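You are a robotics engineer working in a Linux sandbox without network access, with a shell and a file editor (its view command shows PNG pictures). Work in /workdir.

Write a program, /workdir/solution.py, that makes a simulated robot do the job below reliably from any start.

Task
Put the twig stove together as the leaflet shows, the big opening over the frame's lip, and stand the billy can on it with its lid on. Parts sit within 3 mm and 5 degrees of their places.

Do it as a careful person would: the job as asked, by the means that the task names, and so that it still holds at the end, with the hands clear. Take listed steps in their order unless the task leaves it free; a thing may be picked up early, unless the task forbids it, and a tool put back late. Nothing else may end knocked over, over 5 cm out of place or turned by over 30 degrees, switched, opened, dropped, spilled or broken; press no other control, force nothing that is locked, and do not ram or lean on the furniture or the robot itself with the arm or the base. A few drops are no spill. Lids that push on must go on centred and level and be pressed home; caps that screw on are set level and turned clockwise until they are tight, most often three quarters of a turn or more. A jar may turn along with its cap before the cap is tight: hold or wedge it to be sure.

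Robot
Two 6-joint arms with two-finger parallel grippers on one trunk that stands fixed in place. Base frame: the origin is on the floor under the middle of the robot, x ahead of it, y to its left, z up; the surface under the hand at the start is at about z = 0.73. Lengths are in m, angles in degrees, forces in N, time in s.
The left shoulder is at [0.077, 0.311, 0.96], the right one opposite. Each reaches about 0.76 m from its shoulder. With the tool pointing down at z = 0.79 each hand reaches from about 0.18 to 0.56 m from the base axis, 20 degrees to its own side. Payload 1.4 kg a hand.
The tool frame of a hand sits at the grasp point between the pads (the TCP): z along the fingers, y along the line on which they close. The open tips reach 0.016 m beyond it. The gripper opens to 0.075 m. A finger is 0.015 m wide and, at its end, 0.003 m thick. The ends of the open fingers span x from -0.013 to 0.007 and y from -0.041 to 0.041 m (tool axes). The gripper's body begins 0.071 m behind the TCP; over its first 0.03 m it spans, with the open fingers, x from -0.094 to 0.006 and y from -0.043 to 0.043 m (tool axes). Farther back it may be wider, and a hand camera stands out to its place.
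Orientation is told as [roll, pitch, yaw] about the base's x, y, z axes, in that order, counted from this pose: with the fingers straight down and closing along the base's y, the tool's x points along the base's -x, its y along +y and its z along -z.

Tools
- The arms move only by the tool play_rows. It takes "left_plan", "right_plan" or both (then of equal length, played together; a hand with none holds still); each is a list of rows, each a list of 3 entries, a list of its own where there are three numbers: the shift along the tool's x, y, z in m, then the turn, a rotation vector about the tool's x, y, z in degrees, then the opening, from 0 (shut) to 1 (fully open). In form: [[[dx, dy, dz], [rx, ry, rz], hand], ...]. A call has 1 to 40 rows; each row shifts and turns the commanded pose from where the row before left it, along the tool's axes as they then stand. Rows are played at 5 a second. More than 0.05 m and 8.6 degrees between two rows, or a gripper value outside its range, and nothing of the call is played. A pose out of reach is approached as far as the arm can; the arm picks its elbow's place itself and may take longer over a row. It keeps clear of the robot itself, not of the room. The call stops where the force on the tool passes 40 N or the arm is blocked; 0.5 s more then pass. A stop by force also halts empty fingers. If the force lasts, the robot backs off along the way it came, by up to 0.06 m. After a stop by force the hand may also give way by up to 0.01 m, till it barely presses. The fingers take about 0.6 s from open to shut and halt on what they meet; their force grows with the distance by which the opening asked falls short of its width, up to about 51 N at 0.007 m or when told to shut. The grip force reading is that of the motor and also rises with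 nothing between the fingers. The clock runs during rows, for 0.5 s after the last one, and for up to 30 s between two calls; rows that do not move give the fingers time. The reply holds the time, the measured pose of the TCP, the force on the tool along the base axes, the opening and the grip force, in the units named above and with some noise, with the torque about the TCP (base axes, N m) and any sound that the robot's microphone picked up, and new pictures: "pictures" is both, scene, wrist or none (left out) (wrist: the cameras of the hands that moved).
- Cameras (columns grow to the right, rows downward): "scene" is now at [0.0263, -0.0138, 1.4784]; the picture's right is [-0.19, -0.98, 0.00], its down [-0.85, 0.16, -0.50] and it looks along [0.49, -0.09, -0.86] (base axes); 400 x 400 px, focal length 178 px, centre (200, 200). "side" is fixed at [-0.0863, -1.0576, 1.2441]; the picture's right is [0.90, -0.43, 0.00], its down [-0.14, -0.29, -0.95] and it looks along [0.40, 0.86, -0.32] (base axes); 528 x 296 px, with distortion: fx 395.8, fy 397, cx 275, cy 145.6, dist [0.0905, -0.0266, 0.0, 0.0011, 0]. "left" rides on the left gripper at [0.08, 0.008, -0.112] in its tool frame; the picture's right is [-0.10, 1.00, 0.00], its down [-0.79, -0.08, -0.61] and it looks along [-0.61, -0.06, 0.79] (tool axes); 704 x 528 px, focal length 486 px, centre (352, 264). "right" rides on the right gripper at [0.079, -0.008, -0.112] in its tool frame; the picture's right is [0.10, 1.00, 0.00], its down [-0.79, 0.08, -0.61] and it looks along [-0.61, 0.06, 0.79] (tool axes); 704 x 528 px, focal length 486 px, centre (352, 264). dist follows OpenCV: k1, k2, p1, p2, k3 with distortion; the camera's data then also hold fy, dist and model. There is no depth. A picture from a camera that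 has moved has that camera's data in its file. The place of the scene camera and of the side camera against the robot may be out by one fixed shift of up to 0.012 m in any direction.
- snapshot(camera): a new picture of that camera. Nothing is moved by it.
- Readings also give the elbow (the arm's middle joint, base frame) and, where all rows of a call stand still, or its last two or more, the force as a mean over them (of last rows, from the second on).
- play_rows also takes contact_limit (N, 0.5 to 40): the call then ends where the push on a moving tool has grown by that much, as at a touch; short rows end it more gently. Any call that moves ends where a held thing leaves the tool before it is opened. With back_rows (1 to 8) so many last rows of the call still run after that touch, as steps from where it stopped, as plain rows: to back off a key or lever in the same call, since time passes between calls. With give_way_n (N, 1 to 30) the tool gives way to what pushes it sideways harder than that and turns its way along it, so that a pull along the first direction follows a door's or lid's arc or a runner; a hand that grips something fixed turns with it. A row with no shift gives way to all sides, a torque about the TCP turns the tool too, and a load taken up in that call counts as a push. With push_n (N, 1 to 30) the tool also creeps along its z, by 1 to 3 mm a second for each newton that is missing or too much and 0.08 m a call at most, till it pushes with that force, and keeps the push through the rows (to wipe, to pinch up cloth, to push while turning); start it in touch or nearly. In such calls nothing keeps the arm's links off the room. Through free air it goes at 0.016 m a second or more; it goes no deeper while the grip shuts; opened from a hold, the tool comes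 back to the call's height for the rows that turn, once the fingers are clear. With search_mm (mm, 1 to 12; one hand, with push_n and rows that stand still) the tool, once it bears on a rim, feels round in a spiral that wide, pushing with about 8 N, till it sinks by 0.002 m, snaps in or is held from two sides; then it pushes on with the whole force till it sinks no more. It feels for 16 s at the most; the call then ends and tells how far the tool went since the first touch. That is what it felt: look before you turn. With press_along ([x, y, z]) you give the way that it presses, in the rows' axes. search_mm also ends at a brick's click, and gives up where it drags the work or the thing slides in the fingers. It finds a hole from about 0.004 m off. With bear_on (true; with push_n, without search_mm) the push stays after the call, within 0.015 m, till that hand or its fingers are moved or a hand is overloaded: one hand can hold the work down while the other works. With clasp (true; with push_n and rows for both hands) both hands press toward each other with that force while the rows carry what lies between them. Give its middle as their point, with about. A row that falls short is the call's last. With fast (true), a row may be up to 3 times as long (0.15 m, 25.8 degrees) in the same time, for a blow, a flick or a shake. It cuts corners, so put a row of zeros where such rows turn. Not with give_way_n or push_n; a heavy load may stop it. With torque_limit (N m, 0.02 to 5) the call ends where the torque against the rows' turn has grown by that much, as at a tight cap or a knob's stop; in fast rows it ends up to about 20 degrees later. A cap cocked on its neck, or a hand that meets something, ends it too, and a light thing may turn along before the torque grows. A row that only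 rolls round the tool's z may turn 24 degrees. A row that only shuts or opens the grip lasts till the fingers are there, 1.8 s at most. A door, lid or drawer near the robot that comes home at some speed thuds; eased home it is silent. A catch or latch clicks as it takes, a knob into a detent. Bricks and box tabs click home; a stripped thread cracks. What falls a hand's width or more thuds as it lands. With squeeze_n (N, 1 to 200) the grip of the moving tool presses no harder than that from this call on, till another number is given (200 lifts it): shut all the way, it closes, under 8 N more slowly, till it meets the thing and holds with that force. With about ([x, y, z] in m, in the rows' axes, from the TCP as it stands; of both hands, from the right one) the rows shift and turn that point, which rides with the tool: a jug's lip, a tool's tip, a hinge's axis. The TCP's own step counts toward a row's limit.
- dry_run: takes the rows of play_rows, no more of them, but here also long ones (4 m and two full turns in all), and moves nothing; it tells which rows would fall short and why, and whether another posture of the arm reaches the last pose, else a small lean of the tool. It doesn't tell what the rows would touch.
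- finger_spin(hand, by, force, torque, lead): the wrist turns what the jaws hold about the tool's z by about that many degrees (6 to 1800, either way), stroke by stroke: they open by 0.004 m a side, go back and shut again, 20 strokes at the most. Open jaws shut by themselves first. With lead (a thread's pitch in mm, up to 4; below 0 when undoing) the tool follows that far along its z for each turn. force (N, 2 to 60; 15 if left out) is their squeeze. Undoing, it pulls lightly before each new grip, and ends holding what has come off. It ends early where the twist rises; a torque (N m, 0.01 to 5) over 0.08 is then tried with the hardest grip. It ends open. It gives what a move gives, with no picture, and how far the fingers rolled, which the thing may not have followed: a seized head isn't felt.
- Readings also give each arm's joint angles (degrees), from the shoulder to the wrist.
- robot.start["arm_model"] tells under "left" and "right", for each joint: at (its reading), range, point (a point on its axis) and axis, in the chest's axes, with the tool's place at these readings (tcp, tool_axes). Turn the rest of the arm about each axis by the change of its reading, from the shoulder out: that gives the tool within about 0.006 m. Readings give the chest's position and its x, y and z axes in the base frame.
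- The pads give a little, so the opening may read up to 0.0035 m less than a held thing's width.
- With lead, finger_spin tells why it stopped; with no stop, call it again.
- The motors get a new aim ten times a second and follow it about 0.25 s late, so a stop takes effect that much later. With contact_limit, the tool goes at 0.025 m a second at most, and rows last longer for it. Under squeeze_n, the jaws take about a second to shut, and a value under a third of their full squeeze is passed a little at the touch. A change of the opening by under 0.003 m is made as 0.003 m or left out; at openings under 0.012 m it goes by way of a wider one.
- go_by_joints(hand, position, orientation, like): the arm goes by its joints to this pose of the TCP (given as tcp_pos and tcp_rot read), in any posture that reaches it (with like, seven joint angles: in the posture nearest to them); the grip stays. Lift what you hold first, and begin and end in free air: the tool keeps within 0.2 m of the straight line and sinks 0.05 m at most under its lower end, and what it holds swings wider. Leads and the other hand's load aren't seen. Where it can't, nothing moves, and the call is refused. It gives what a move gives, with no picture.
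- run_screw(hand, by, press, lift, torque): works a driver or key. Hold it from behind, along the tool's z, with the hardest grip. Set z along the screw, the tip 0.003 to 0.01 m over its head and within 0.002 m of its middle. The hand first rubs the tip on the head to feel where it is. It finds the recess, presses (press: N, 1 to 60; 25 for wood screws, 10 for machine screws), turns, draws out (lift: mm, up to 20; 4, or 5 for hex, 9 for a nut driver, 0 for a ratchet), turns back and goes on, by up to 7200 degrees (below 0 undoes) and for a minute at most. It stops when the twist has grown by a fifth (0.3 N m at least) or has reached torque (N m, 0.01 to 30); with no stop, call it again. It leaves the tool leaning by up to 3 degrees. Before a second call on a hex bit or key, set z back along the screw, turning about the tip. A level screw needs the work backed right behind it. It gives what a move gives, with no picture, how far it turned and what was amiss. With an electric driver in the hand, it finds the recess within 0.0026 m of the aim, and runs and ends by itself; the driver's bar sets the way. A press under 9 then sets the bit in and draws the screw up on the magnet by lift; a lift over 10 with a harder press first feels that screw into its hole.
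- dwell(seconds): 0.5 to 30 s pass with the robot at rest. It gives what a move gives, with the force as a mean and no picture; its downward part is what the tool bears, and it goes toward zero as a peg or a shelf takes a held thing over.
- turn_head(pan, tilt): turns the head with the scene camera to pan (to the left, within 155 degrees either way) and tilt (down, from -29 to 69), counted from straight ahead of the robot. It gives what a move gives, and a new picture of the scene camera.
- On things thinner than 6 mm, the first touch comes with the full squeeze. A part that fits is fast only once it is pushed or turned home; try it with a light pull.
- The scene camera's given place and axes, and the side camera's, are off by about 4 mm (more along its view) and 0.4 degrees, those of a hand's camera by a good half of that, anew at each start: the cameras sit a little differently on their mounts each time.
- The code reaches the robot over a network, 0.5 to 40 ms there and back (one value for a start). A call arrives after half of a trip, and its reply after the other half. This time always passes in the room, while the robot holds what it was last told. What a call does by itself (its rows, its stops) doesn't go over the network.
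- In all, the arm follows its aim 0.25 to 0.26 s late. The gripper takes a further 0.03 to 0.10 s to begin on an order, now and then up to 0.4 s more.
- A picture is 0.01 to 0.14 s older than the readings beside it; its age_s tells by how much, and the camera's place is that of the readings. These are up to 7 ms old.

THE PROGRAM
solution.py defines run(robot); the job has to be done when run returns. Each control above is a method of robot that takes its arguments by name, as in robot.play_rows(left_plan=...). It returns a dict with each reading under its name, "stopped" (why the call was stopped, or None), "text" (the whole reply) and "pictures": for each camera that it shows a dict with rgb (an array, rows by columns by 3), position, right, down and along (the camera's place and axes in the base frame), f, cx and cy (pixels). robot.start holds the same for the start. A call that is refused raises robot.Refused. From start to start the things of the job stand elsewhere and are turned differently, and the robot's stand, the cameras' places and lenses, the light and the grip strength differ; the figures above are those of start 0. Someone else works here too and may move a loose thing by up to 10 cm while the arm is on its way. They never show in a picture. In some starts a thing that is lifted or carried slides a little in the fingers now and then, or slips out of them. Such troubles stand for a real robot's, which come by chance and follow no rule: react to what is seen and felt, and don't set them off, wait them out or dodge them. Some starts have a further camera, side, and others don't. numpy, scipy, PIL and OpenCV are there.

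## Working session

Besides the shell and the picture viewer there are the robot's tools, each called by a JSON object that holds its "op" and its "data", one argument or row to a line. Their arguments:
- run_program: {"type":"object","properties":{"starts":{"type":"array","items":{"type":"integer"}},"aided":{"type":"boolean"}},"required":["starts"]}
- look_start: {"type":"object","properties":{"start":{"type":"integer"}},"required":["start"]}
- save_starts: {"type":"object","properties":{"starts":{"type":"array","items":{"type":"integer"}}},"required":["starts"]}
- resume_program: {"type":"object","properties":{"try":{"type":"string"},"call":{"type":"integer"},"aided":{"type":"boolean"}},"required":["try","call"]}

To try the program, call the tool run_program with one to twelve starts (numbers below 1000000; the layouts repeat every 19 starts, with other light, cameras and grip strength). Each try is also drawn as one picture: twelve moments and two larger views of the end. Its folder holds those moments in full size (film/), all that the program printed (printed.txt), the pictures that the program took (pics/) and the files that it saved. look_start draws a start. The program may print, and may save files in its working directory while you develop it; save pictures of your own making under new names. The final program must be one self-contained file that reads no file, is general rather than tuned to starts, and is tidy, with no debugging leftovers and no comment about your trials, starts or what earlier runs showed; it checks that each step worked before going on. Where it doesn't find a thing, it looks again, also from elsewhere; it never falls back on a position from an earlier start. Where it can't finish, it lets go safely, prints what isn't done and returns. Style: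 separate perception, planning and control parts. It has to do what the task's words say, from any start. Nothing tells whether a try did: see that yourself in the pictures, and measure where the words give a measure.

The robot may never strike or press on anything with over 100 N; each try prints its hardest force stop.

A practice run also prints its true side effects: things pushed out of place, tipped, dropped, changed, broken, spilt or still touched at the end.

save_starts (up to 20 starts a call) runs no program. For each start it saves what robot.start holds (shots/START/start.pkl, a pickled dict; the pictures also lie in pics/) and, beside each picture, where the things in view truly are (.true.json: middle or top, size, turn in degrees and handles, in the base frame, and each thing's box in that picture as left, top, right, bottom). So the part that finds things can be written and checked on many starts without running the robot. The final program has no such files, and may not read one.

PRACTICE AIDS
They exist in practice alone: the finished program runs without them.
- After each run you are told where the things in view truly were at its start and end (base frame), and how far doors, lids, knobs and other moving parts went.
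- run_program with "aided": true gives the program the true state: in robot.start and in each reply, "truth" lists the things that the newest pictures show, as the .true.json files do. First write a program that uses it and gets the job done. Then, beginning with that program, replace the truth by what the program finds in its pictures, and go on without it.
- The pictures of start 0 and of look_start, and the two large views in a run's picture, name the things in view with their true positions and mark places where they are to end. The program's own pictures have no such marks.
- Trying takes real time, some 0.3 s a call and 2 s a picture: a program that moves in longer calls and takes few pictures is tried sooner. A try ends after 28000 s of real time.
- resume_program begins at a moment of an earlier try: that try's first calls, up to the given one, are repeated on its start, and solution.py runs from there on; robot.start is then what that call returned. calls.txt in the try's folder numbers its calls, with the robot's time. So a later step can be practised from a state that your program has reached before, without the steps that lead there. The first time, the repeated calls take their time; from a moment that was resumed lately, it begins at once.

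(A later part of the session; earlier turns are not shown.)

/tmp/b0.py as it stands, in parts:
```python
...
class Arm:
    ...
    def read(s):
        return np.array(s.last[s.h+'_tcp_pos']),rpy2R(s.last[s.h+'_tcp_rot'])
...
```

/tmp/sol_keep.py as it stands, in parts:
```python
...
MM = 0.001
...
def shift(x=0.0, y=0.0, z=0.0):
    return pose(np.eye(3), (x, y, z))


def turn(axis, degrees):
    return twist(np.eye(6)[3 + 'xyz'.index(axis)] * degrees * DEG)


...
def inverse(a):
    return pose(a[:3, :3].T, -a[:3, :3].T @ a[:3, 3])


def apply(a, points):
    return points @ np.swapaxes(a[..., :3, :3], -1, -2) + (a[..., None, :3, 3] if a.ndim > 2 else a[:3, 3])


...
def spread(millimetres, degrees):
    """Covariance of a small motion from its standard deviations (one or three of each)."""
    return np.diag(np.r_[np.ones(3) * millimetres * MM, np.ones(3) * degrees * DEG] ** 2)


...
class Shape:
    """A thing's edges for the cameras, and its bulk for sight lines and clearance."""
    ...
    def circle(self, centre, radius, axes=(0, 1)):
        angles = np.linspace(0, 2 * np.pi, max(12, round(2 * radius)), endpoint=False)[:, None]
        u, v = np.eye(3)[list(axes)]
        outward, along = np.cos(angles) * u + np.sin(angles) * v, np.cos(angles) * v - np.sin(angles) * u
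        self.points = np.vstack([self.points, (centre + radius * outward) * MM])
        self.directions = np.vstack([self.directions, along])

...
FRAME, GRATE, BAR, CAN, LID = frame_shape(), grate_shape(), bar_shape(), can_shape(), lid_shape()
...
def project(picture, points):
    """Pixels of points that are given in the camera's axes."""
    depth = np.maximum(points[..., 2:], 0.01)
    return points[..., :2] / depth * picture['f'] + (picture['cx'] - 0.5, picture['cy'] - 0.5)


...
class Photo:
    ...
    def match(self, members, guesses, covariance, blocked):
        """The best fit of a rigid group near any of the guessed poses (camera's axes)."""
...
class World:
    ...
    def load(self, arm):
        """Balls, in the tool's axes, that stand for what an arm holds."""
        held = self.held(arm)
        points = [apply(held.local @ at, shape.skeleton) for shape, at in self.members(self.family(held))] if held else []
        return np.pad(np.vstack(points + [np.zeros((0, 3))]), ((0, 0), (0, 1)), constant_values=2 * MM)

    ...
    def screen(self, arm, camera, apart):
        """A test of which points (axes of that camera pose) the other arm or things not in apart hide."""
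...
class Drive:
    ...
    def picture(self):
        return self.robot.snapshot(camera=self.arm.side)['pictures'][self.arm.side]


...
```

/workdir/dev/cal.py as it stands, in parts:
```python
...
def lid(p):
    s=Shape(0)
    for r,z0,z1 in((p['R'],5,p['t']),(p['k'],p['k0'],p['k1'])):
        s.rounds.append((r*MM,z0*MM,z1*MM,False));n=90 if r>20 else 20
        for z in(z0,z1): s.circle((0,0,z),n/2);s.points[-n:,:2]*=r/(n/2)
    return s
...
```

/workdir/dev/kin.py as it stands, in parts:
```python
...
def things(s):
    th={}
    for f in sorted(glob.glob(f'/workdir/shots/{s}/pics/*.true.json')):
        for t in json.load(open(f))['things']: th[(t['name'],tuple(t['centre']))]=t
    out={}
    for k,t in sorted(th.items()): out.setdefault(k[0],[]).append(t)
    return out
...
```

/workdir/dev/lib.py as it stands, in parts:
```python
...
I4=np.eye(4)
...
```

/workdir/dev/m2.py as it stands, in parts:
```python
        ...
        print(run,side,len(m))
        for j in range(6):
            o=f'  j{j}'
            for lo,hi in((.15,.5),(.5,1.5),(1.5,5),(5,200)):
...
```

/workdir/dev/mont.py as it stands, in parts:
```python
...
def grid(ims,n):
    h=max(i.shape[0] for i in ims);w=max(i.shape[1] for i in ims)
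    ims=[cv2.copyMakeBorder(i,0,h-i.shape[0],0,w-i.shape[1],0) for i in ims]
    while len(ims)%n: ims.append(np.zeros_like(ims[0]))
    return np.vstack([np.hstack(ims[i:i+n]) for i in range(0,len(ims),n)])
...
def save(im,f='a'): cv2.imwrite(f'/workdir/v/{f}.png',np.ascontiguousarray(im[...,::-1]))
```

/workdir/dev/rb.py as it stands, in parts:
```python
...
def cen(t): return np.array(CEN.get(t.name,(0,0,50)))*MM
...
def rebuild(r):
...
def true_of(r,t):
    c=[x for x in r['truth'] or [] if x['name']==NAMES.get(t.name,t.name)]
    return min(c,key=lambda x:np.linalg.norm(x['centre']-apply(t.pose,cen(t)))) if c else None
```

```bash
cd /workdir/dev; cat z1.py; cat cal.py; awk '/place .* lid/{p=1} p' ../runs/016_start2/printed.txt | grep "#" | cut -c1-150 | head -12;  awk '/place .* lid/{p=1} p' ../runs/016_start1/printed.txt | grep -E "#|err" | cut -c1-150 | head -12
```

```text
"""z1.py RUN n:name ... zoomed refit overlays"""
from rb import *
L,M=mont.load(sys.argv[1]);R={r['n']:r for r in L if 'n' in r};ims=[]
for a in sys.argv[2:]:
    n,key=a.split(':');r=R[int(n)];W,arm,ph=rebuild(r);cam=arm.camera.pose
    c=[t for t in W.things if key in t.name]
    t=min(c,key=lambda t:min(np.linalg.norm(apply(t.pose,cen(t)+(0,0,.03))-x[:3,3]) for x in r['tools']))
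    bl=W.screen(arm,cam,[t]);f=ph.match([(t.shape,np.eye(4))],[inverse(cam)@t.pose],spread(2.5,2),bl)
    e=visible_edges(ph.picture,ph.free,f.pose,[(t.shape,I4)],bl);lo=np.maximum(e.pixels.min(0)-12,0);hi=e.pixels.max(0)+12;s=800/max(hi-lo)
    im=overlay(ph.picture,ph.free,[(f.pose,[(t.shape,I4)])],s,bl)[int(lo[1]*s):int(hi[1]*s),int(lo[0]*s):int(hi[0]*s)];ims.append(np.ascontiguousarray(im));print(a,f.share,f.count)
mont.save(mont.grid(ims,2))
"""cal.py KIND RUN... : joint least squares of shape parameters over logged pictures"""
from rb import *
def plate(p,feed=False):
    s=Shape(2,True);w,h=p['w'],p['h']
    notch=((-4,h),(-1.7,h-2.5),(-1.7,92),(1.7,92),(1.7,h-2.5),(4,h));top=[] if feed else [(m+x,z) for m in(-24,24) for x,z in notch]
    for y in(-1,1):
        s.edges([(x,y,z) for x,z in[(-w,0),(-w,h),*top,(w,h),(w,0)]],closed=True)
        for x,z in itertools.product(range(-2,3),(p['lo'],) if feed else (p['lo'],p['hi'])):
            s.circle((x*p['pitch'],y,z),3.7,axes=(0,2));c=np.array([x*p['pitch'],y,z])*MM;s.points[-12:]=c+(s.points[-12:]-c)*p['r']/3.7
        if feed:
            for a,b in[((-25,p['w0']),(25,p['w0'])),((-25,p['w1']),(25,p['w1'])),((-p['wx'],35),(-p['wx'],69)),((p['wx'],35),(p['wx'],69))]: s.edges([(a[0],y,a[1]),(b[0],y,b[1])])
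    s.bulk((-w,w),(-1,1),(0,h));return s
def can(p):
    s=Shape();s.rounds.append((p['R']*MM,p['z0']*MM,68*MM,True))
    for r,z in((p['Rt'],68),(p['Rb'],p['z0']),(p['ri'],68),(p['rf'],p['zf'])):
        s.circle((0,0,z),44);s.points[-88:,:2]*=r/44
    s.box((44,p['hx']),(-p['hy'],p['hy']),(p['h0'],p['h1']));return s
def lid(p):
    s=Shape(0)
    for r,z0,z1 in((p['R'],5,p['t']),(p['k'],p['k0'],p['k1'])):
        s.rounds.append((r*MM,z0*MM,z1*MM,False));n=90 if r>20 else 20
        for z in(z0,z1): s.circle((0,0,z),n/2);s.points[-n:,:2]*=r/(n/2)
    return s
K={'vent':(plate,dict(w=49.5,h=100,lo=10,hi=78,pitch=16,r=3.7),['h']),'feed':(lambda p:plate(p,True),dict(w=49.5,h=100,lo=10,pitch=16,r=3.7,w0=30,w1=74,wx=30),['h']),
   'can':(can,dict(R=44,Rt=44,Rb=44,z0=2,ri=41.1,rf=41.1,zf=3,hx=84.8,hy=6.5,h0=46.5,h1=55.8),['Rt']),'lid':(lid,dict(R=45,t=8,k=9.9,k0=16.4,k1=30),['R'])}
kind=sys.argv[1];make,P,fixed=K[kind];views=[]
for run in sys.argv[2:]:
  L,M=mont.load(run)
  for r in L:
    if 'n' not in r or len(views)>=60: continue
    if not any(f.startswith({'vent':'plate','feed':'plate'}.get(kind,kind)) for f in r['fits']): continue
    W,arm,ph=rebuild(r);cam=arm.camera.pose;ph.levels=None
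    for t in W.things:
        if kind not in t.name or t.lost or t.shape.edge_on((inverse(t.pose)@cam)[:3,3]): continue
        if len(W.shown(arm,cam,[t]).points)>(150 if kind!='lid' else 100) and np.linalg.norm((t.pose-cam)[:3,3])>.13: views.append([ph,inverse(cam)@t.pose,W.screen(arm,cam,[t])]);break
print(len(views),'views');free=[k for k in P if k not in fixed]
for it in range(4):
    S=make(P);D=[make({**P,k:P[k]+.01}) for k in free];H=np.eye(len(free))*.5;g=np.zeros(len(free));sh=[]
    for v in views:
        ph,pl,bl=v;at=lambda p:visible_edges(ph.picture,ph.free,p,[(S,I4)],bl)
        f=ph._refine(at,pl,pl,spread(3,3))
        if f.share<.65: continue
        v[1]=pl=f.pose;e=at(pl);off,st=ph._nearest_edges(e,1.);w=st/(1+(off/.7)**2);sh.append(f.share)
        eye=inverse(pl)[:3,3];o=S.outline(eye)[0];ix=cdist(e.points,o).argmin(1)
        J=np.array([((d.outline(eye)[0][np.minimum(ix,len(d.outline(eye)[0])-1)]-o[ix])*e.slopes[:,:3]).sum(1)/.01 for d in D]).T;J[abs(J)>30]=0
        A=e.slopes;Q=np.linalg.inv(A.T@(A*w[:,None])+np.linalg.inv(spread(10,10)))@(A*w[:,None]).T;J=J-A@Q@J;r_=off-A@Q@off
        H+=J.T@(J*w[:,None]);g+=J.T@(w*r_)
    for k,d in zip(free,np.linalg.solve(H,g)): P[k]+=d
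    print(len(sh),'%.3f'%np.mean(sh),{k:round(float(x),2) for k,x in P.items()},flush=True)
print('sd',np.sqrt(np.diag(np.linalg.inv(H))))
1455   #154 l frame*:0.76n118 d0.3,0.0 | can:0.77n118 d0.6,0.3 | lid:0.69n116 d0.1,0.1
1458   #155 r frame*:0.77n846 d1.2,0.1 | can:0.76n303 d0.2,0.1 | lid:0.75n151 d0.4,0.2 | holder:0.94n78 d0.3,0.0
1469    #156 l frame*:0.82n117 d0.3,0.0 | can:0.80n117 d0.3,0.0 | lid:0.72n116 d0.1,0.0
1471    #157 r frame*:0.78n770 d0.1,0.0 | can:0.72n215 d0.1,0.0 | lid:0.71n145 d0.7,0.1 | holder:0.91n81 d0.1,0.0
1493    #158 r frame*:0.68n743 d0.1,0.0 | can:0.46/0.56n202 (-27.4) | lid:0.71n138 d0.9,0.7 | holder:0.98n82 d0.3,0.0
1503   #159 r frame*:0.73n1196 d1.6,0.2 | can:0.77n211 d4.5,13.2 | lid:0.69n121 d1.7,0.2 | holder:0.97n133 d0.5,0.1 | rest:0.92n116 d0.5,0.0
1555    #160 l frame*:0.37/0.51n600 (-141.4) | frame:0.42/0.55n59 (-0.0) | holder:0.84n141 d1.5,0.1
1559    #161 l frame*:0.38/0.52n563 (-132.3) | frame:0.70n61 d0.6,0.1 | can:0.63n263 d4.2,0.8 | holder:0.90n154 d0.1,0.0
1563    #162 l frame*:0.58/0.58n601 d0.6,0.0 | can:0.83n256 d2.0,1.9 | holder:0.83n162 d0.4,0.0
1573   #163 l can:0.84n225 d2.9,3.6 | frame*:0.55/0.57n298 d1.0,0.5 | holder:0.82n182 d1.9,0.2
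1595   #164 l frame*:0.75n200 d3.5,0.4 | frame:0.98n80 d1.4,0.3 | can:0.40/0.80n228 d9.2,4.1 | holder:0.84n50 d2.2,0.2
1598   #165 r frame*:0.73n1620 d1.3,0.1 | frame:0.88n375 d0.7,0.2 | holder:0.97n235 d1.4,0.1 | rest:0.95n135 d0.1,0.0
2119   #195 l frame*:0.71n1098 d0.6,0.1 | can:0.85n235 d0.8,0.2 | lid:0.67n154 d1.1,0.1 | rest:0.89n92 d0.6,0.1
2122   #196 r frame*:0.82n99 d0.6,0.1 | can:0.83n96 d1.3,0.2 | lid:0.73n114 d0.3,0.1 | holder:0.85n88 d0.5,0.0
2127    #197 l frame*:0.73n1000 d0.1,0.0 | can:0.86n195 d0.3,0.2 | lid:0.71n152 d0.5,0.1 | rest:0.89n91 d0.2,0.0
2129    #198 r frame*:0.75n187 d0.6,0.1 | can:0.80n152 d0.6,0.2 | lid:0.77n114 d0.1,0.0 | holder:0.88n107 d0.4,0.1
2131    = err [0.1 0.5 6.8] [ 0.5 -0.1  0. ] TRUE [-0.4  1.2  5. ] yaw 52 tilt 1
2146    #199 l frame*:0.72n881 d0.1,0.0 | can:0.77n125 d1.0,0.2 | lid:0.67n150 d1.0,0.1 | rest:0.91n91 d0.6,0.1
2150    #200 r frame*:0.75n108 d0.4,0.1 | can:0.90n70 d1.0,0.2 | lid:0.68n114 d0.2,0.1 | holder:0.94n111 d0.5,0.1
2150    = err [ 0.2 -0.1 -0.7] [-0.4 -0.  -0. ] TRUE [ 0.4  0.5 -2. ] yaw 52 tilt 0
2157   #201 l frame*:0.72n1047 d0.2,0.0 | can:0.77n138 d0.7,0.1 | lid:0.78n172 d0.8,0.1 | rest:0.89n91 d0.5,0.1
2159   #202 r frame*:0.77n124 d0.2,0.0 | lid:0.77n116 d0.3,0.2 | holder:0.95n90 d0.3,0.1
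2159   = err [-0.2 -0.1 -0.9] [-0.1 -0.2 -0. ] TRUE [-0.2 -0.2 -2. ] yaw 52 tilt 0
2178   #203 r frame*:0.65n1536 d1.2,0.1 | frame:0.82n417 d0.8,0.1 | can:0.79n145 d1.1,0.9 | lid:0.80n72 d1.4,0.4 | holder:0.96n157 d0.2,0.0 | rest:0.9
```

```bash
cd /workdir/dev; cat rb.py; OMP_NUM_THREADS=1 python3 z1.py 016_start1 195:lid 196:lid 201:lid 203:lid
```

```text
from lib import *
SH={'frame':FRAME,'lid':LID,'billy can':CAN,'plate holder':RACK,'bar rest':REST,'grate':GRATE,'feed plate':FEED_PLATE,'vent plate':VENT_PLATE,'pot bar':BAR}
NAMES={'frame':'stove frame','grate':'fire grate','lid':'billy lid'}
CEN={'frame':(0,-18,50),'billy can':(20.5,0,34),'grate':(0,0,18.8),'lid':(0,0,15),'pot bar':(0,0,9),'plate holder':(0,0,11),'bar rest':(0,0,7.8)}
def cen(t): return np.array(CEN.get(t.name,(0,0,50)))*MM
ST=pickle.load(open('/workdir/shots/0/start.pkl','rb'))
def rebuild(r):
    pic={**r['pic'],'rgb':cv2.imdecode(r['pic']['rgb'],1)}
    arms=[Arm(h,rd(ST,h),ST['pictures'][h]) for h in(LEFT,RIGHT)];T=[]
    for nm,p,lost in r['poses']:
        t=Thing(nm,SH[nm],None);t.local=p;t.lost=lost;T.append(t)
    W=World(arms,T)
    for k,(a,q,tool) in enumerate(zip(arms,r['joints'],r['tools'])):
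        a.joints=q;a.pose=forward(a.side,q).tool;a.tool.local=inverse(a.pose)@tool;a.opening=r.get('openings',[.1,.1])[k]
    arm=arms[r['side']==RIGHT];arm.opening=r['opening'];arm.mount=r['mount'];arm.lens=pic;arm.camera.local=inverse(arm.tool.pose)@r['cam']
    return W,arm,Photo(pic,free_view(pic,arm.mount,arm.opening))
def true_of(r,t):
    c=[x for x in r['truth'] or [] if x['name']==NAMES.get(t.name,t.name)]
    return min(c,key=lambda x:np.linalg.norm(x['centre']-apply(t.pose,cen(t)))) if c else None
195:lid 0.6730912 152
196:lid 0.73912823 114
201:lid 0.7724955 172
203:lid 0.8111267 74
```

View /workdir/v/a.png

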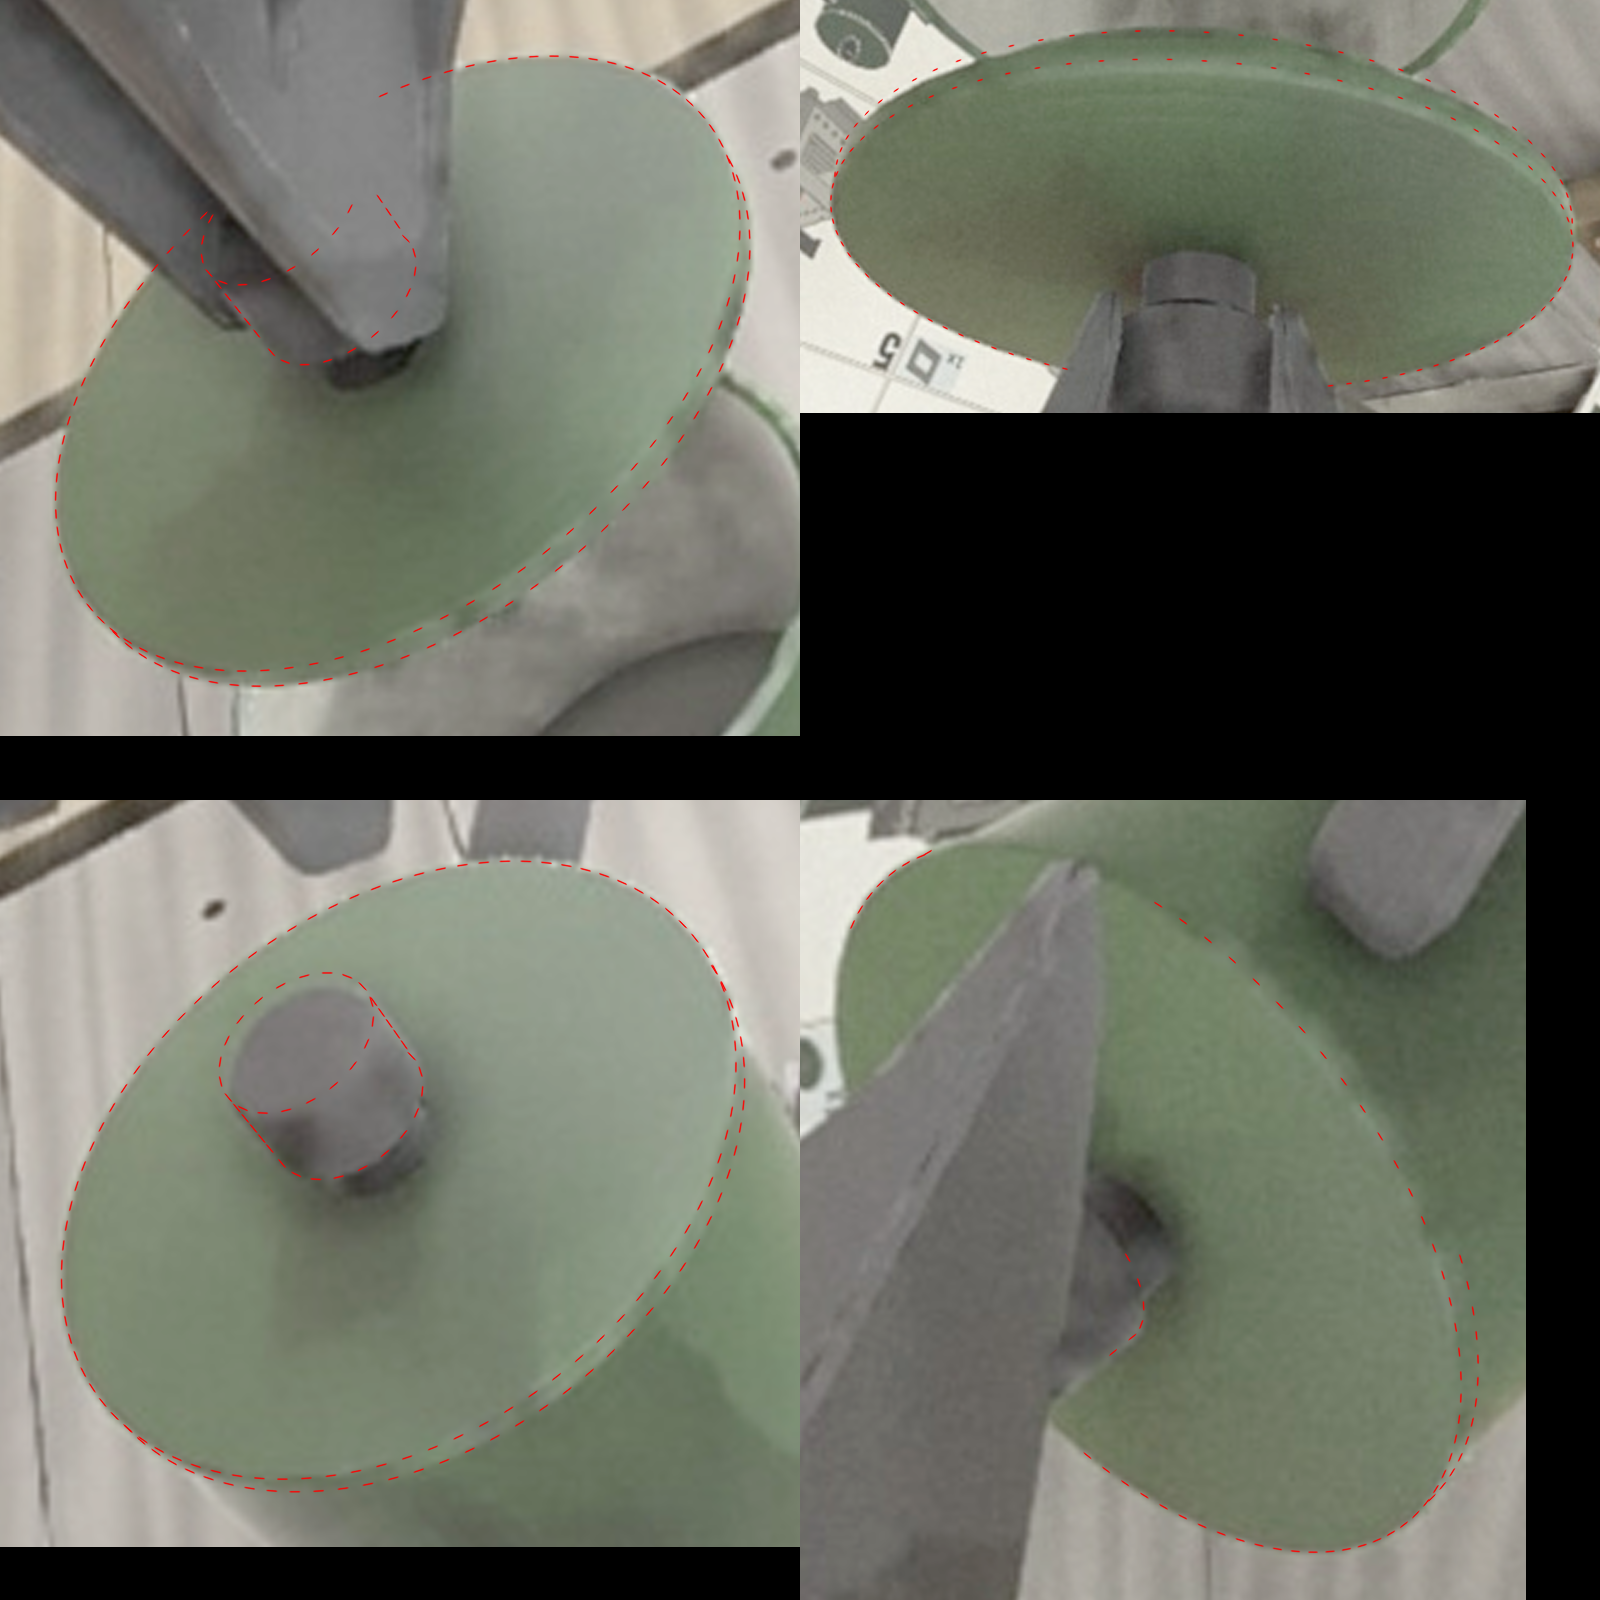

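```bash
cd /workdir/dev; python3 - <<'E'
s=open('cal.py').read()
a=s.index('def lid(p):');b=s.index('K={')
s=s[:a]+'''def lid(p):
    s=Shape(0)
    for r,z0,z1,circles in((p['R'],p['b'],p['t'],(0,1)),(p['k'],p['k0'],p['k1'],(0,1)),(p['rs'],p['t'],p['k0'],(0,)),(p['rp'],p['p0'],p['b'],(0,))):
        s.rounds.append((r*MM,z0*MM,z1*MM,False));n=90 if r>20 else 20
        for c in circles: s.circle((0,0,(z0,z1)[c]),n/2);s.points[-n:,:2]*=r/(n/2)
    return s
'''+s[b:]
s=s.replace("dict(R=45,t=8,k=9.9,k0=16.4,k1=30),['R']","dict(R=45,b=7,t=9.7,k=9.9,k0=17.5,k1=30,rs=7,rp=40.5,p0=0),['R','k1']").replace("len(views)>=60","len(views)>=90").replace("if 'n' not in r or","if 'n' not in r or (kind=='lid' and 20<r['n']<150 and r['n']%5) or").replace("range(4):\n    S","range(6):\n    S")
open('cal.py','w').write(s)
E
OMP_NUM_THREADS=1 python3 cal.py lid 016_start1 016_start2 016_start0
```

```text
90 views
42 0.741 {'R': 45.0, 'b': 7.29, 't': 9.73, 'k': 9.85, 'k0': 17.63, 'k1': 30.0, 'rs': 6.86, 'rp': 40.32, 'p0': 0.01}
49 0.738 {'R': 45.0, 'b': 7.65, 't': 9.86, 'k': 9.82, 'k0': 17.81, 'k1': 30.0, 'rs': 6.76, 'rp': 40.23, 'p0': 0.2}
52 0.742 {'R': 45.0, 'b': 8.13, 't': 10.06, 'k': 9.79, 'k0': 18.05, 'k1': 30.0, 'rs': 6.67, 'rp': 40.15, 'p0': 0.56}
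58 0.745 {'R': 45.0, 'b': 8.59, 't': 10.18, 'k': 9.77, 'k0': 18.26, 'k1': 30.0, 'rs': 6.59, 'rp': 40.07, 'p0': 0.94}
57 0.771 {'R': 45.0, 'b': 9.0, 't': 10.23, 'k': 9.76, 'k0': 18.39, 'k1': 30.0, 'rs': 6.51, 'rp': 39.98, 'p0': 1.22}
56 0.814 {'R': 45.0, 'b': 9.3, 't': 10.2, 'k': 9.75, 'k0': 18.48, 'k1': 30.0, 'rs': 6.44, 'rp': 39.84, 'p0': 1.38}
sd [0.052 0.043 0.022 0.06  0.036 0.101 0.102]
```

```bash
cd /workdir/dev; sed -i "s/dict(R=45,b=7,t=9.7,k=9.9,k0=17.5,k1=30,rs=7,rp=40.5,p0=0)/dict(R=45,b=9.3,t=10.2,k=9.75,k0=18.5,k1=30,rs=6.4,rp=39.8,p0=1.4)/" cal.py; OMP_NUM_THREADS=1 python3 cal.py lid 016_start1 016_start2 016_start0
cat > z2.py <<'E'
from rb import *
ims=[]
for a in sys.argv[1:]:
    run,n,key=a.split(':');L,M=mont.load(run);R={r['n']:r for r in L if 'n' in r};r=R[int(n)];W,arm,ph=rebuild(r);cam=arm.camera.pose
    t=[t for t in W.things if key in t.name][0]
    px=project(ph.picture,apply(inverse(cam)@t.pose,t.shape.points));lo=np.maximum(px.min(0)-12,0).astype(int);hi=(px.max(0)+12).astype(int)
    im=ph.picture['rgb'][lo[1]:hi[1],lo[0]:hi[0]];s=780/max(im.shape[:2]);im=cv2.resize(im,None,fx=s,fy=s,interpolation=cv2.INTER_CUBIC).astype(float);im=np.clip((im-np.percentile(im,1))/(np.percentile(im,97)-np.percentile(im,1))*255,0,255).astype(np.uint8)
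    ims.append(im);print(a,(inverse(t.pose)@cam)[:3,3])
mont.save(mont.grid(ims,2))
E
OMP_NUM_THREADS=1 python3 z2.py 016_start2:155:lid 016_start2:159:lid 016_start1:198:lid 016_start1:3:lid
```

```text
90 views
54 0.813 {'R': 45.0, 'b': 9.67, 't': 10.08, 'k': 9.72, 'k0': 18.48, 'k1': 30.0, 'rs': 6.35, 'rp': 39.76, 'p0': 1.55}
55 0.829 {'R': 45.0, 'b': 9.85, 't': 10.03, 'k': 9.7, 'k0': 18.52, 'k1': 30.0, 'rs': 6.3, 'rp': 39.6, 'p0': 1.59}
58 0.829 {'R': 45.0, 'b': 9.94, 't': 10.01, 'k': 9.69, 'k0': 18.52, 'k1': 30.0, 'rs': 6.29, 'rp': 39.48, 'p0': 1.59}
58 0.827 {'R': 45.0, 'b': 9.98, 't': 10.0, 'k': 9.68, 'k0': 18.55, 'k1': 30.0, 'rs': 6.51, 'rp': 39.33, 'p0': 1.52}
63 0.817 {'R': 45.0, 'b': 10.02, 't': 10.03, 'k': 9.67, 'k0': 18.56, 'k1': 30.0, 'rs': 6.59, 'rp': 39.16, 'p0': 1.43}
63 0.817 {'R': 45.0, 'b': 10.07, 't': 10.07, 'k': 9.67, 'k0': 18.57, 'k1': 30.0, 'rs': 6.64, 'rp': 38.96, 'p0': 1.34}
sd [0.051 0.05  0.023 0.071 0.076 0.089 0.094]
016_start2:155:lid [-0.149 -0.178  0.088]
016_start2:159:lid [-0.14  -0.181  0.152]
016_start1:198:lid [-0.03   0.133  0.07 ]
016_start1:3:lid [-0.097 -0.009  0.296]
```

View /workdir/v/a.png

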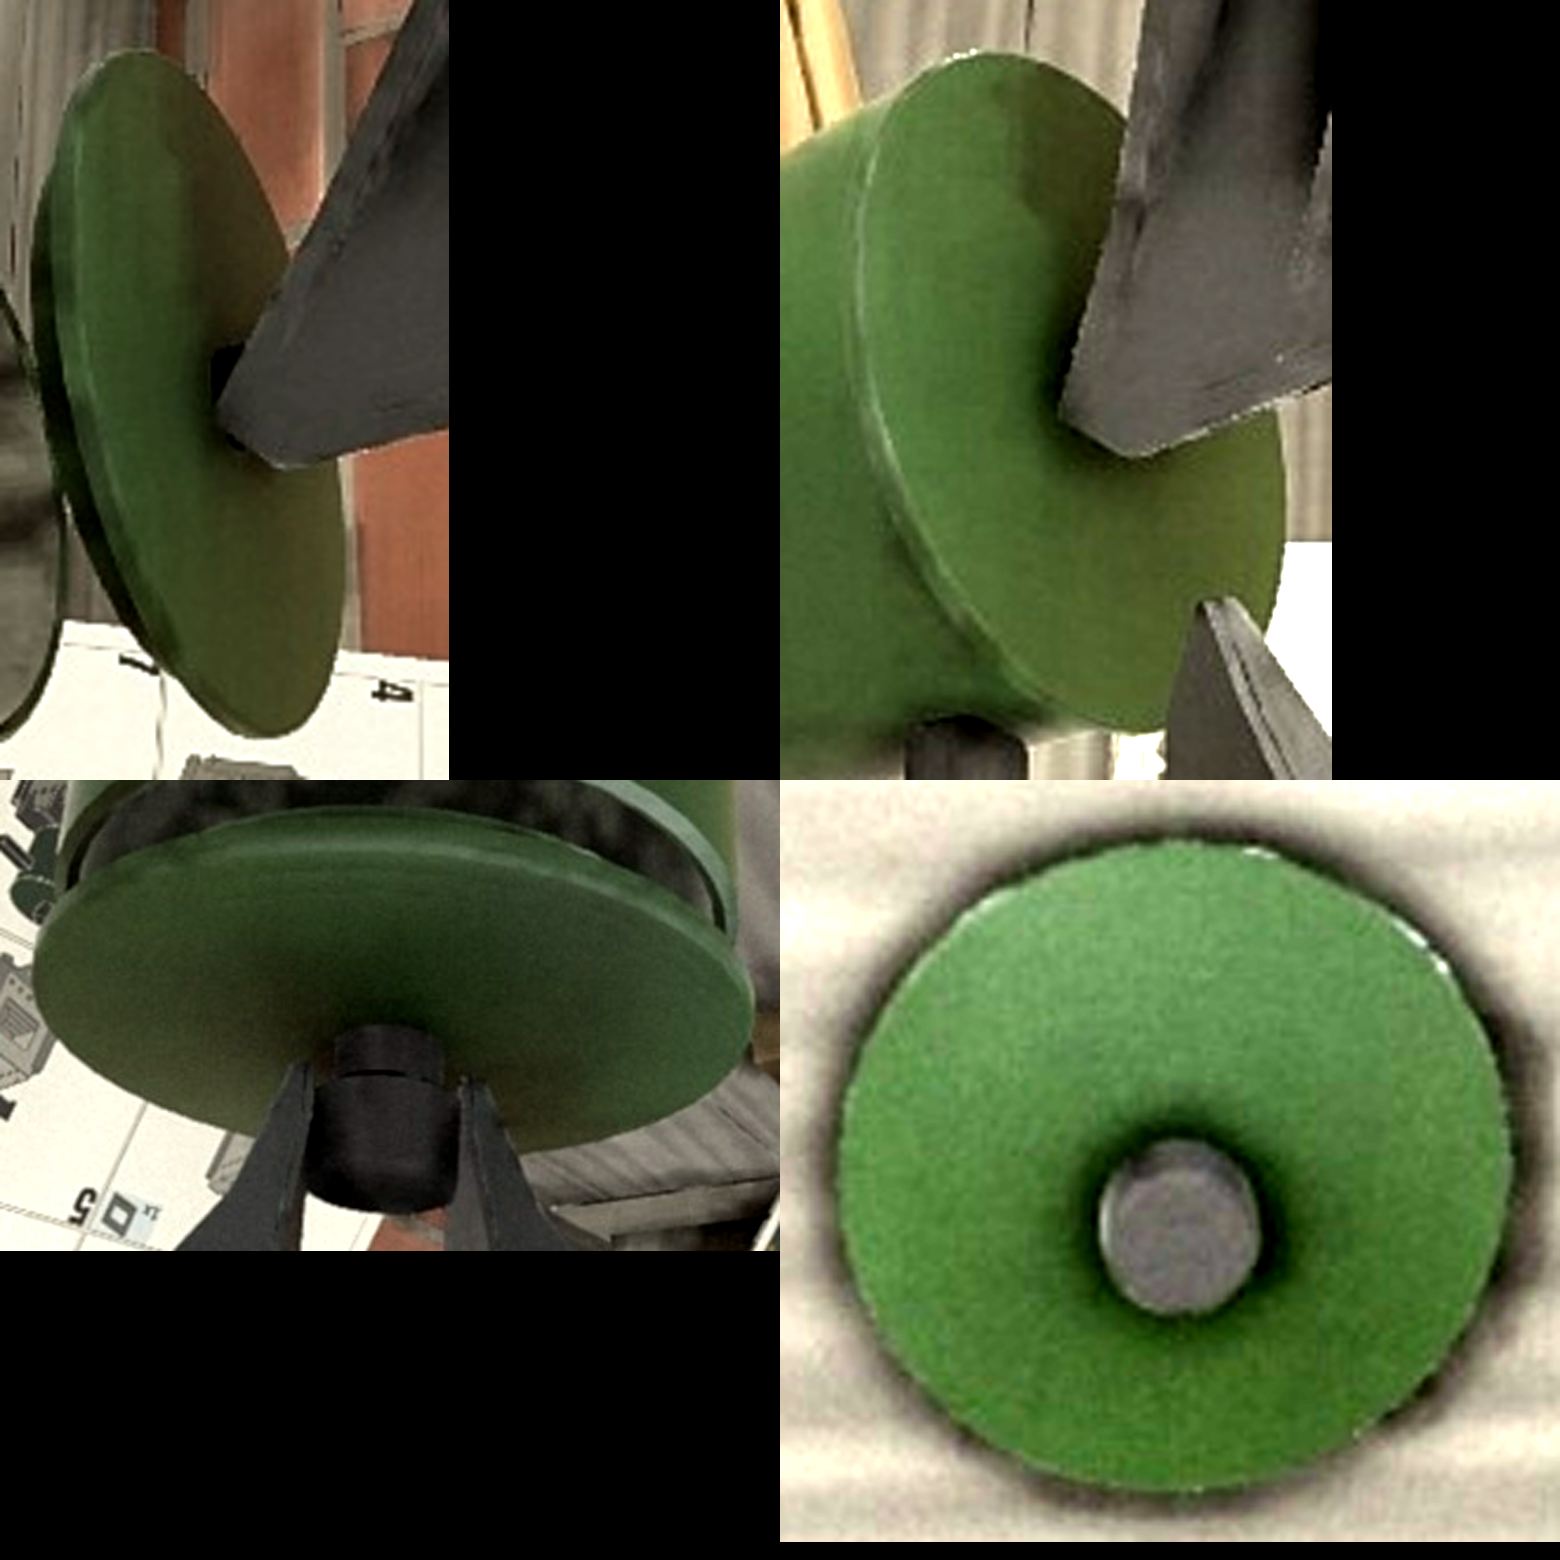

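```bash
cd /workdir/dev; cat > l1.py <<'E'
from rb import *
def mk(parts,circles):
    s=Shape(0)
    for r,z0,z1 in parts: s.rounds.append((r*MM,z0*MM,z1*MM,False))
    for r,z in circles: s.circle((0,0,z),r)
    return s
MODELS={'old':LID,
 'single':mk([(44.9,7,9),(9.7,17.5,29),(6.8,9,17.5),(40,0,7)],[(45,9),(9.7,17.5),(9.7,29),(6.8,9),(40,.5)]),
 'double':mk([(44.8,7.3,9.7),(9.7,18,29.6),(6.8,10,18),(40,0,7)],[(44.8,7.3),(44.8,9.7),(9.7,18),(9.7,29.6),(6.8,10),(40,.5)]),
 'double2':mk([(44.9,7.,10),(9.7,18,29.6),(6.8,10,18),(40.4,0,7)],[(44.9,7.),(44.3,10),(9.7,18),(9.7,29.6),(6.8,10),(40.4,.3)]),
 'single2':mk([(44.9,7,9),(9.7,17.5,29)],[(45,9),(9.7,17.5),(9.7,29)])}
out={k:[] for k in MODELS}
for run in ('016_start0','016_start1','016_start2'):
  L,M=mont.load(run)
  for r in L:
    if 'n' not in r or r['n']<140: continue
    if not (any(f.startswith('lid') for f in r['fits']) and any(f.startswith('can') for f in r['fits'])): continue
    W,arm,ph=rebuild(r);cam=arm.camera.pose;lid,can=W.things[1:3];tl,tc=true_of(r,lid),true_of(r,can)
    if not tl or not tc or np.linalg.norm((lid.pose-can.pose)[:2,3])>.01: continue
    fc=ph.match([(CAN,I4)],[inverse(cam)@can.pose],spread(1.5,.5),W.screen(arm,cam,[can]))
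    if fc.share<.68 or fc.count<130: continue
    pc=cam@fc.pose;tcp=shift(*tc['centre'])@turn('z',tc['yaw'])@shift(*-cen(can));true=np.array(tl['centre'])-(0,0,.015)-tcp[:3,3]
    line_=f"{run} {r['n']} el{np.degrees(np.arctan2((inverse(lid.pose)@cam)[2,3],np.hypot(*(inverse(lid.pose)@cam)[:2,3]))):.0f} h{true[2]*1e3:.0f}"
    for k,S in MODELS.items():
        f=ph.match([(S,I4)],[inverse(cam)@lid.pose],spread(2,1),W.screen(arm,cam,[lid]))
        if f.share<.5: line_+=' | -';continue
        e=((cam@f.pose)[:3,3]-pc[:3,3]-true)/MM;ray=(lid.pose-cam)[:2,3];ray/=np.linalg.norm(ray)
        out[k].append((e[:2]@ray,e[0]*ray[1]-e[1]*ray[0],e[2],f.share));line_+=' | %.1f %.1f %.1f %.2f'%out[k][-1]
    print(line_,flush=True)
for k,v in out.items(): print(k,np.median(v,0),np.std(v,0))
E
OMP_NUM_THREADS=1 python3 l1.py
```

```text
016_start0 219 el21 h112 | 1.3 -0.8 1.5 0.74 | 1.9 -0.9 0.4 0.76 | 0.2 -0.9 0.2 0.60 | -0.5 -0.9 0.3 0.69 | -1.4 -1.1 0.2 0.69
016_start0 221 el30 h74 | 1.0 -0.1 0.8 0.73 | 0.8 0.0 0.0 0.75 | 0.4 0.0 -0.6 0.64 | -1.2 -0.1 0.2 0.63 | -2.0 -0.1 0.2 0.64
016_start0 222 el30 h74 | 0.3 -0.4 0.7 0.68 | 0.9 -0.4 -0.1 0.74 | -0.4 -0.4 -0.7 0.69 | -1.2 -0.3 -0.1 0.68 | -1.6 -0.3 -0.2 0.74
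016_start0 229 el31 h61 | 2.1 0.7 0.0 0.79 | 1.7 0.7 -0.9 0.89 | 1.0 0.7 -1.1 0.82 | -0.1 0.7 -0.6 0.78 | 1.6 0.7 -0.8 0.87
016_start0 232 el45 h61 | 1.8 -0.6 0.1 0.73 | 2.1 -0.6 -1.2 0.86 | 1.1 -0.6 -1.0 0.70 | 0.2 -0.7 -0.3 0.78 | 2.3 -0.7 -1.5 0.84
016_start0 268 el33 h105 | 0.8 -0.1 1.2 0.62 | 0.5 -0.1 0.4 0.58 | -0.2 -0.1 0.0 0.59 | -0.8 -0.1 0.5 0.53 | 0.4 -0.1 0.3 0.65
016_start0 269 el30 h75 | 0.2 0.5 1.4 0.76 | -1.5 0.6 0.2 0.70 | -0.9 0.5 0.0 0.74 | -0.8 0.5 0.1 0.69 | -1.4 0.6 0.2 0.81
016_start0 270 el37 h75 | 1.4 -0.8 0.3 0.76 | 1.6 -0.7 -0.7 0.71 | 0.3 -0.8 -0.7 0.69 | -1.1 -0.7 0.4 0.68 | -0.5 -0.9 -0.4 0.69
016_start0 275 el4 h61 | 1.6 -1.3 -0.8 0.75 | 2.5 -1.3 -0.4 0.71 | 1.1 -1.4 -1.2 0.73 | 1.1 -1.3 -1.4 0.84 | 2.3 -1.2 -0.5 0.76
016_start0 277 el4 h61 | 1.8 -1.1 0.8 0.72 | 2.5 -1.0 1.1 0.75 | 0.9 -1.2 0.4 0.75 | 1.1 -1.1 0.3 0.90 | 2.3 -1.0 1.0 0.72
016_start0 307 el33 h74 | 2.5 -0.4 0.2 0.71 | 2.4 -0.5 -0.3 0.73 | 2.1 -0.4 -0.5 0.65 | -0.1 -0.4 0.2 0.65 | -1.1 -0.6 0.2 0.66
016_start0 308 el28 h74 | 1.2 0.4 1.3 0.68 | 2.1 0.5 0.4 0.77 | 0.4 0.4 -0.1 0.64 | 0.0 0.4 0.3 0.63 | 2.1 0.4 0.3 0.80
016_start0 309 el34 h61 | 1.4 -1.2 2.2 0.66 | 1.3 -1.2 1.3 0.68 | 0.1 -1.3 1.4 0.66 | -1.0 -1.0 1.8 0.66 | 0.5 -1.3 1.2 0.70
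016_start0 310 el35 h61 | 1.8 1.5 0.5 0.71 | 1.7 1.3 -0.6 0.68 | 0.8 1.4 -0.7 0.64 | -0.0 1.4 -0.0 0.60 | 1.5 1.3 -0.5 0.74
016_start1 195 el38 h107 | 2.3 0.1 0.2 0.67 | 2.0 0.1 -0.5 0.61 | 1.1 0.1 -0.7 0.64 | 0.4 0.1 -0.1 0.61 | 0.7 0.2 -0.6 0.66
016_start1 197 el43 h73 | 0.8 -0.5 -0.4 0.71 | 0.6 -0.5 -1.4 0.69 | -0.1 -0.5 -1.4 0.72 | -1.2 -0.6 -0.3 0.65 | -0.5 -0.6 -1.3 0.71
016_start1 198 el27 h73 | 1.4 -0.3 1.1 0.79 | 2.5 -0.3 0.1 0.82 | 0.6 -0.3 -0.2 0.77 | 0.3 -0.3 0.1 0.72 | 2.5 -0.2 0.1 0.85
016_start1 201 el44 h61 | 2.0 -0.2 -1.0 0.77 | 1.7 -0.3 -1.8 0.83 | 1.0 -0.2 -1.9 0.80 | 0.2 -0.1 -1.0 0.78 | 1.7 -0.3 -1.8 0.85
016_start1 203 el34 h61 | 2.9 0.1 -0.7 0.81 | 2.8 0.1 -1.6 0.85 | 2.0 0.1 -1.7 0.75 | 0.5 -0.0 -0.7 0.65 | 2.7 0.1 -1.6 0.87
016_start1 204 el34 h61 | 2.7 0.2 -0.5 0.77 | 2.6 0.2 -1.5 0.79 | 1.9 0.1 -1.6 0.75 | 0.5 0.0 -0.6 0.71 | 2.6 0.2 -1.5 0.82
016_start1 239 el20 h105 | 2.1 -0.1 2.1 0.74 | 2.8 -0.0 1.0 0.70 | 0.5 -0.2 0.9 0.65 | 1.4 -0.3 0.5 0.65 | -0.6 -0.3 0.9 0.80
016_start1 241 el26 h75 | 1.2 0.3 1.3 0.75 | 1.6 0.4 0.2 0.73 | 0.1 0.4 -0.1 0.68 | -1.0 0.4 0.5 0.63 | -0.3 0.6 -0.1 0.69
016_start1 242 el28 h74 | 0.2 -0.4 2.2 0.80 | 1.1 -0.5 1.2 0.78 | -1.0 -0.6 1.0 0.72 | -1.1 -0.5 1.2 0.68 | 1.1 -0.5 1.2 0.82
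016_start1 248 el13 h61 | 4.4 0.0 0.5 0.78 | 2.3 -0.3 0.4 0.78 | 0.5 -0.3 -0.1 0.75 | 0.4 -0.3 -0.1 0.81 | 1.9 -0.3 0.4 0.81
016_start1 250 el13 h61 | 3.7 0.0 0.6 0.76 | 1.6 -0.3 0.5 0.74 | 0.6 -0.2 -0.2 0.75 | -0.2 -0.2 -0.1 0.76 | 1.0 -0.1 0.3 0.79
016_start1 270 el30 h111 | 1.5 -0.6 0.4 0.69 | 2.1 -0.7 -0.7 0.65 | 0.2 -0.7 -0.7 0.63 | -0.3 -0.6 -0.3 0.63 | -1.0 -0.7 -0.3 0.69
016_start1 272 el38 h71 | 0.2 0.5 1.1 0.73 | 0.2 0.5 0.2 0.72 | -0.9 0.6 0.1 0.69 | -1.8 0.5 1.0 0.69 | -1.2 0.5 -0.0 0.72
016_start1 273 el30 h71 | 0.7 -1.1 1.7 0.70 | 1.6 -1.1 0.7 0.80 | -0.1 -1.1 0.4 0.72 | -3.1 -1.1 0.8 0.65 | -0.9 -1.1 0.6 0.86
016_start1 279 el0 h61 | 2.1 -0.3 0.1 0.67 | -0.2 -0.4 -0.2 0.90 | 0.8 -0.4 -0.4 0.92 | 0.1 -0.3 -0.7 0.84 | 0.5 -0.5 0.1 0.90
016_start1 281 el0 h61 | 2.0 -0.2 -0.1 0.79 | -0.7 -0.3 -0.3 0.97 | 1.0 -0.4 -0.3 0.84 | -0.4 -0.3 -0.9 0.96 | 0.2 -0.3 -0.0 0.88
016_start2 155 el21 h105 | 2.6 0.5 1.2 0.75 | 2.7 0.6 0.2 0.68 | 1.2 0.4 -0.2 0.68 | 0.8 0.3 0.0 0.66 | 0.4 0.6 -0.1 0.69
016_start2 157 el26 h72 | 1.3 -0.2 1.8 0.70 | 1.3 -0.2 1.0 0.68 | 0.0 -0.2 0.6 0.66 | -1.2 -0.3 1.3 0.65 | -1.2 -0.4 1.0 0.75
016_start2 159 el34 h61 | 0.7 0.3 1.1 0.71 | -0.7 0.5 0.9 0.74 | -0.8 0.4 0.3 0.69 | -1.1 0.4 0.7 0.55 | -0.7 0.5 0.9 0.73
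016_start2 190 el40 h107 | 1.2 1.2 0.5 0.81 | 1.1 1.3 -0.5 0.79 | 0.1 1.2 -0.4 0.78 | -0.3 1.1 0.0 0.72 | 1.1 1.3 -0.6 0.81
016_start2 192 el45 h75 | 1.8 0.6 -0.8 0.76 | 1.5 0.6 -1.7 0.76 | 0.7 0.5 -1.5 0.78 | -0.3 0.4 -0.4 0.80 | 0.1 0.4 -1.2 0.76
016_start2 196 el28 h67 | -0.7 -2.2 0.4 0.76 | 0.4 -2.2 -0.6 0.75 | -1.8 -2.1 -0.8 0.73 | -2.0 -2.1 -0.6 0.74 | -2.9 -2.1 -0.4 0.83
016_start2 197 el44 h67 | 0.6 1.8 1.7 0.77 | -0.9 1.8 1.2 0.70 | -0.5 1.9 1.0 0.82 | -0.5 1.9 1.3 0.73 | -0.8 1.8 1.1 0.76
016_start2 206 el27 h105 | 1.3 0.0 1.2 0.78 | 2.2 0.1 0.1 0.72 | 1.0 0.3 -0.2 0.63 | -0.6 -0.1 0.4 0.69 | -1.5 -0.1 0.5 0.82
016_start2 208 el31 h73 | 2.1 0.1 0.4 0.78 | 2.2 0.2 -0.2 0.76 | 1.6 0.2 -0.5 0.61 | -0.4 0.1 0.4 0.64 | -0.8 -0.1 -0.0 0.75
016_start2 209 el34 h61 | 1.5 0.7 0.7 0.80 | 1.2 0.7 -0.1 0.83 | 1.7 0.7 -0.4 0.69 | -0.5 0.5 0.6 0.67 | 1.2 0.7 -0.1 0.81
016_start2 211 el34 h61 | 1.5 0.6 0.4 0.86 | 1.0 0.5 -0.3 0.91 | 0.3 0.4 -0.5 0.86 | -1.2 0.6 0.4 0.80 | 1.1 0.5 -0.4 0.91
016_start2 212 el2 h61 | 1.4 0.6 2.1 0.81 | 0.9 0.5 1.0 1.00 | 0.9 0.5 2.7 0.71 | 1.3 0.7 0.1 0.85 | 0.9 0.5 1.0 1.00
016_start2 213 el28 h61 | -0.4 0.6 2.0 0.72 | -0.3 0.7 0.9 0.90 | -1.6 0.6 0.8 0.79 | -2.2 0.9 0.9 0.70 | -0.3 0.7 0.9 0.91
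016_start2 215 el28 h61 | -0.3 0.4 2.0 0.73 | -0.2 0.5 0.9 0.87 | -1.4 0.4 0.8 0.75 | -2.3 0.7 1.0 0.69 | -0.2 0.5 0.9 0.88
016_start2 238 el41 h100 | 1.0 1.0 0.5 0.71 | 0.7 1.1 -0.4 0.72 | -0.1 1.0 -0.4 0.71 | -0.2 1.0 -0.2 0.62 | -0.1 0.9 -0.6 0.70
016_start2 240 el44 h74 | 0.3 1.5 0.5 0.76 | -1.0 1.4 -0.3 0.71 | -0.7 1.5 -0.4 0.80 | -1.5 1.5 0.6 0.75 | -1.0 1.4 -0.3 0.74
016_start2 241 el46 h61 | 1.1 -0.1 -1.0 0.74 | 1.0 0.1 -1.8 0.80 | -0.1 -0.1 -1.6 0.72 | -1.3 0.1 -0.3 0.68 | 0.9 0.1 -1.9 0.80
016_start2 247 el41 h61 | 0.6 0.5 -0.5 0.85 | 0.7 0.6 -1.5 0.82 | -0.4 0.6 -1.5 0.86 | -1.1 0.5 -0.8 0.79 | 0.7 0.6 -1.6 0.81
016_start2 275 el22 h102 | 1.3 1.3 1.9 0.69 | 1.8 1.5 0.9 0.67 | -0.1 1.2 0.6 0.68 | -0.3 1.3 0.8 0.63 | -1.5 1.3 0.9 0.68
016_start2 276 el35 h74 | 1.9 -1.4 0.9 0.80 | 2.5 -1.4 -0.1 0.72 | 1.2 -1.4 -0.5 0.80 | 0.5 -1.4 0.1 0.76 | 0.3 -1.3 -0.1 0.92
016_start2 277 el26 h74 | 1.1 0.8 1.6 0.77 | 1.0 0.8 0.6 0.67 | 1.4 1.1 -0.4 0.71 | -0.1 1.1 0.2 0.64 | -1.1 0.8 0.5 0.74
016_start2 278 el28 h61 | 1.6 0.5 0.7 0.74 | 1.5 0.6 -0.2 0.71 | 0.4 0.5 -0.4 0.69 | -2.3 0.3 0.9 0.61 | 0.3 0.3 0.4 0.70
016_start2 280 el28 h61 | -0.7 0.2 1.6 0.71 | -1.1 0.2 0.7 0.82 | -1.8 0.2 0.4 0.78 | -2.2 0.4 0.4 0.72 | -1.2 0.2 0.7 0.87
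016_start2 282 el37 h61 | 0.8 0.2 0.1 0.75 | 0.6 0.1 -0.8 0.80 | -0.3 0.1 -0.9 0.80 | -0.8 0.3 -0.4 0.72 | 0.6 0.1 -0.8 0.78
016_start2 284 el37 h61 | 0.8 0.1 0.0 0.72 | 0.6 0.1 -0.9 0.82 | -0.3 0.1 -0.9 0.80 | -0.9 0.1 -0.3 0.69 | 0.6 0.1 -0.9 0.81
old [1.345 0.079 0.677 0.748] [0.968 0.759 0.864 0.047]
single [ 1.275  0.092 -0.105  0.748] [1.084 0.776 0.846 0.084]
double [ 0.339  0.103 -0.385  0.718] [0.914 0.781 0.848 0.071]
double2 [-0.489  0.058  0.129  0.687] [0.965 0.772 0.63  0.084]
single2 [ 0.26   0.082 -0.014  0.794] [1.315 0.772 0.82  0.08 ]
```

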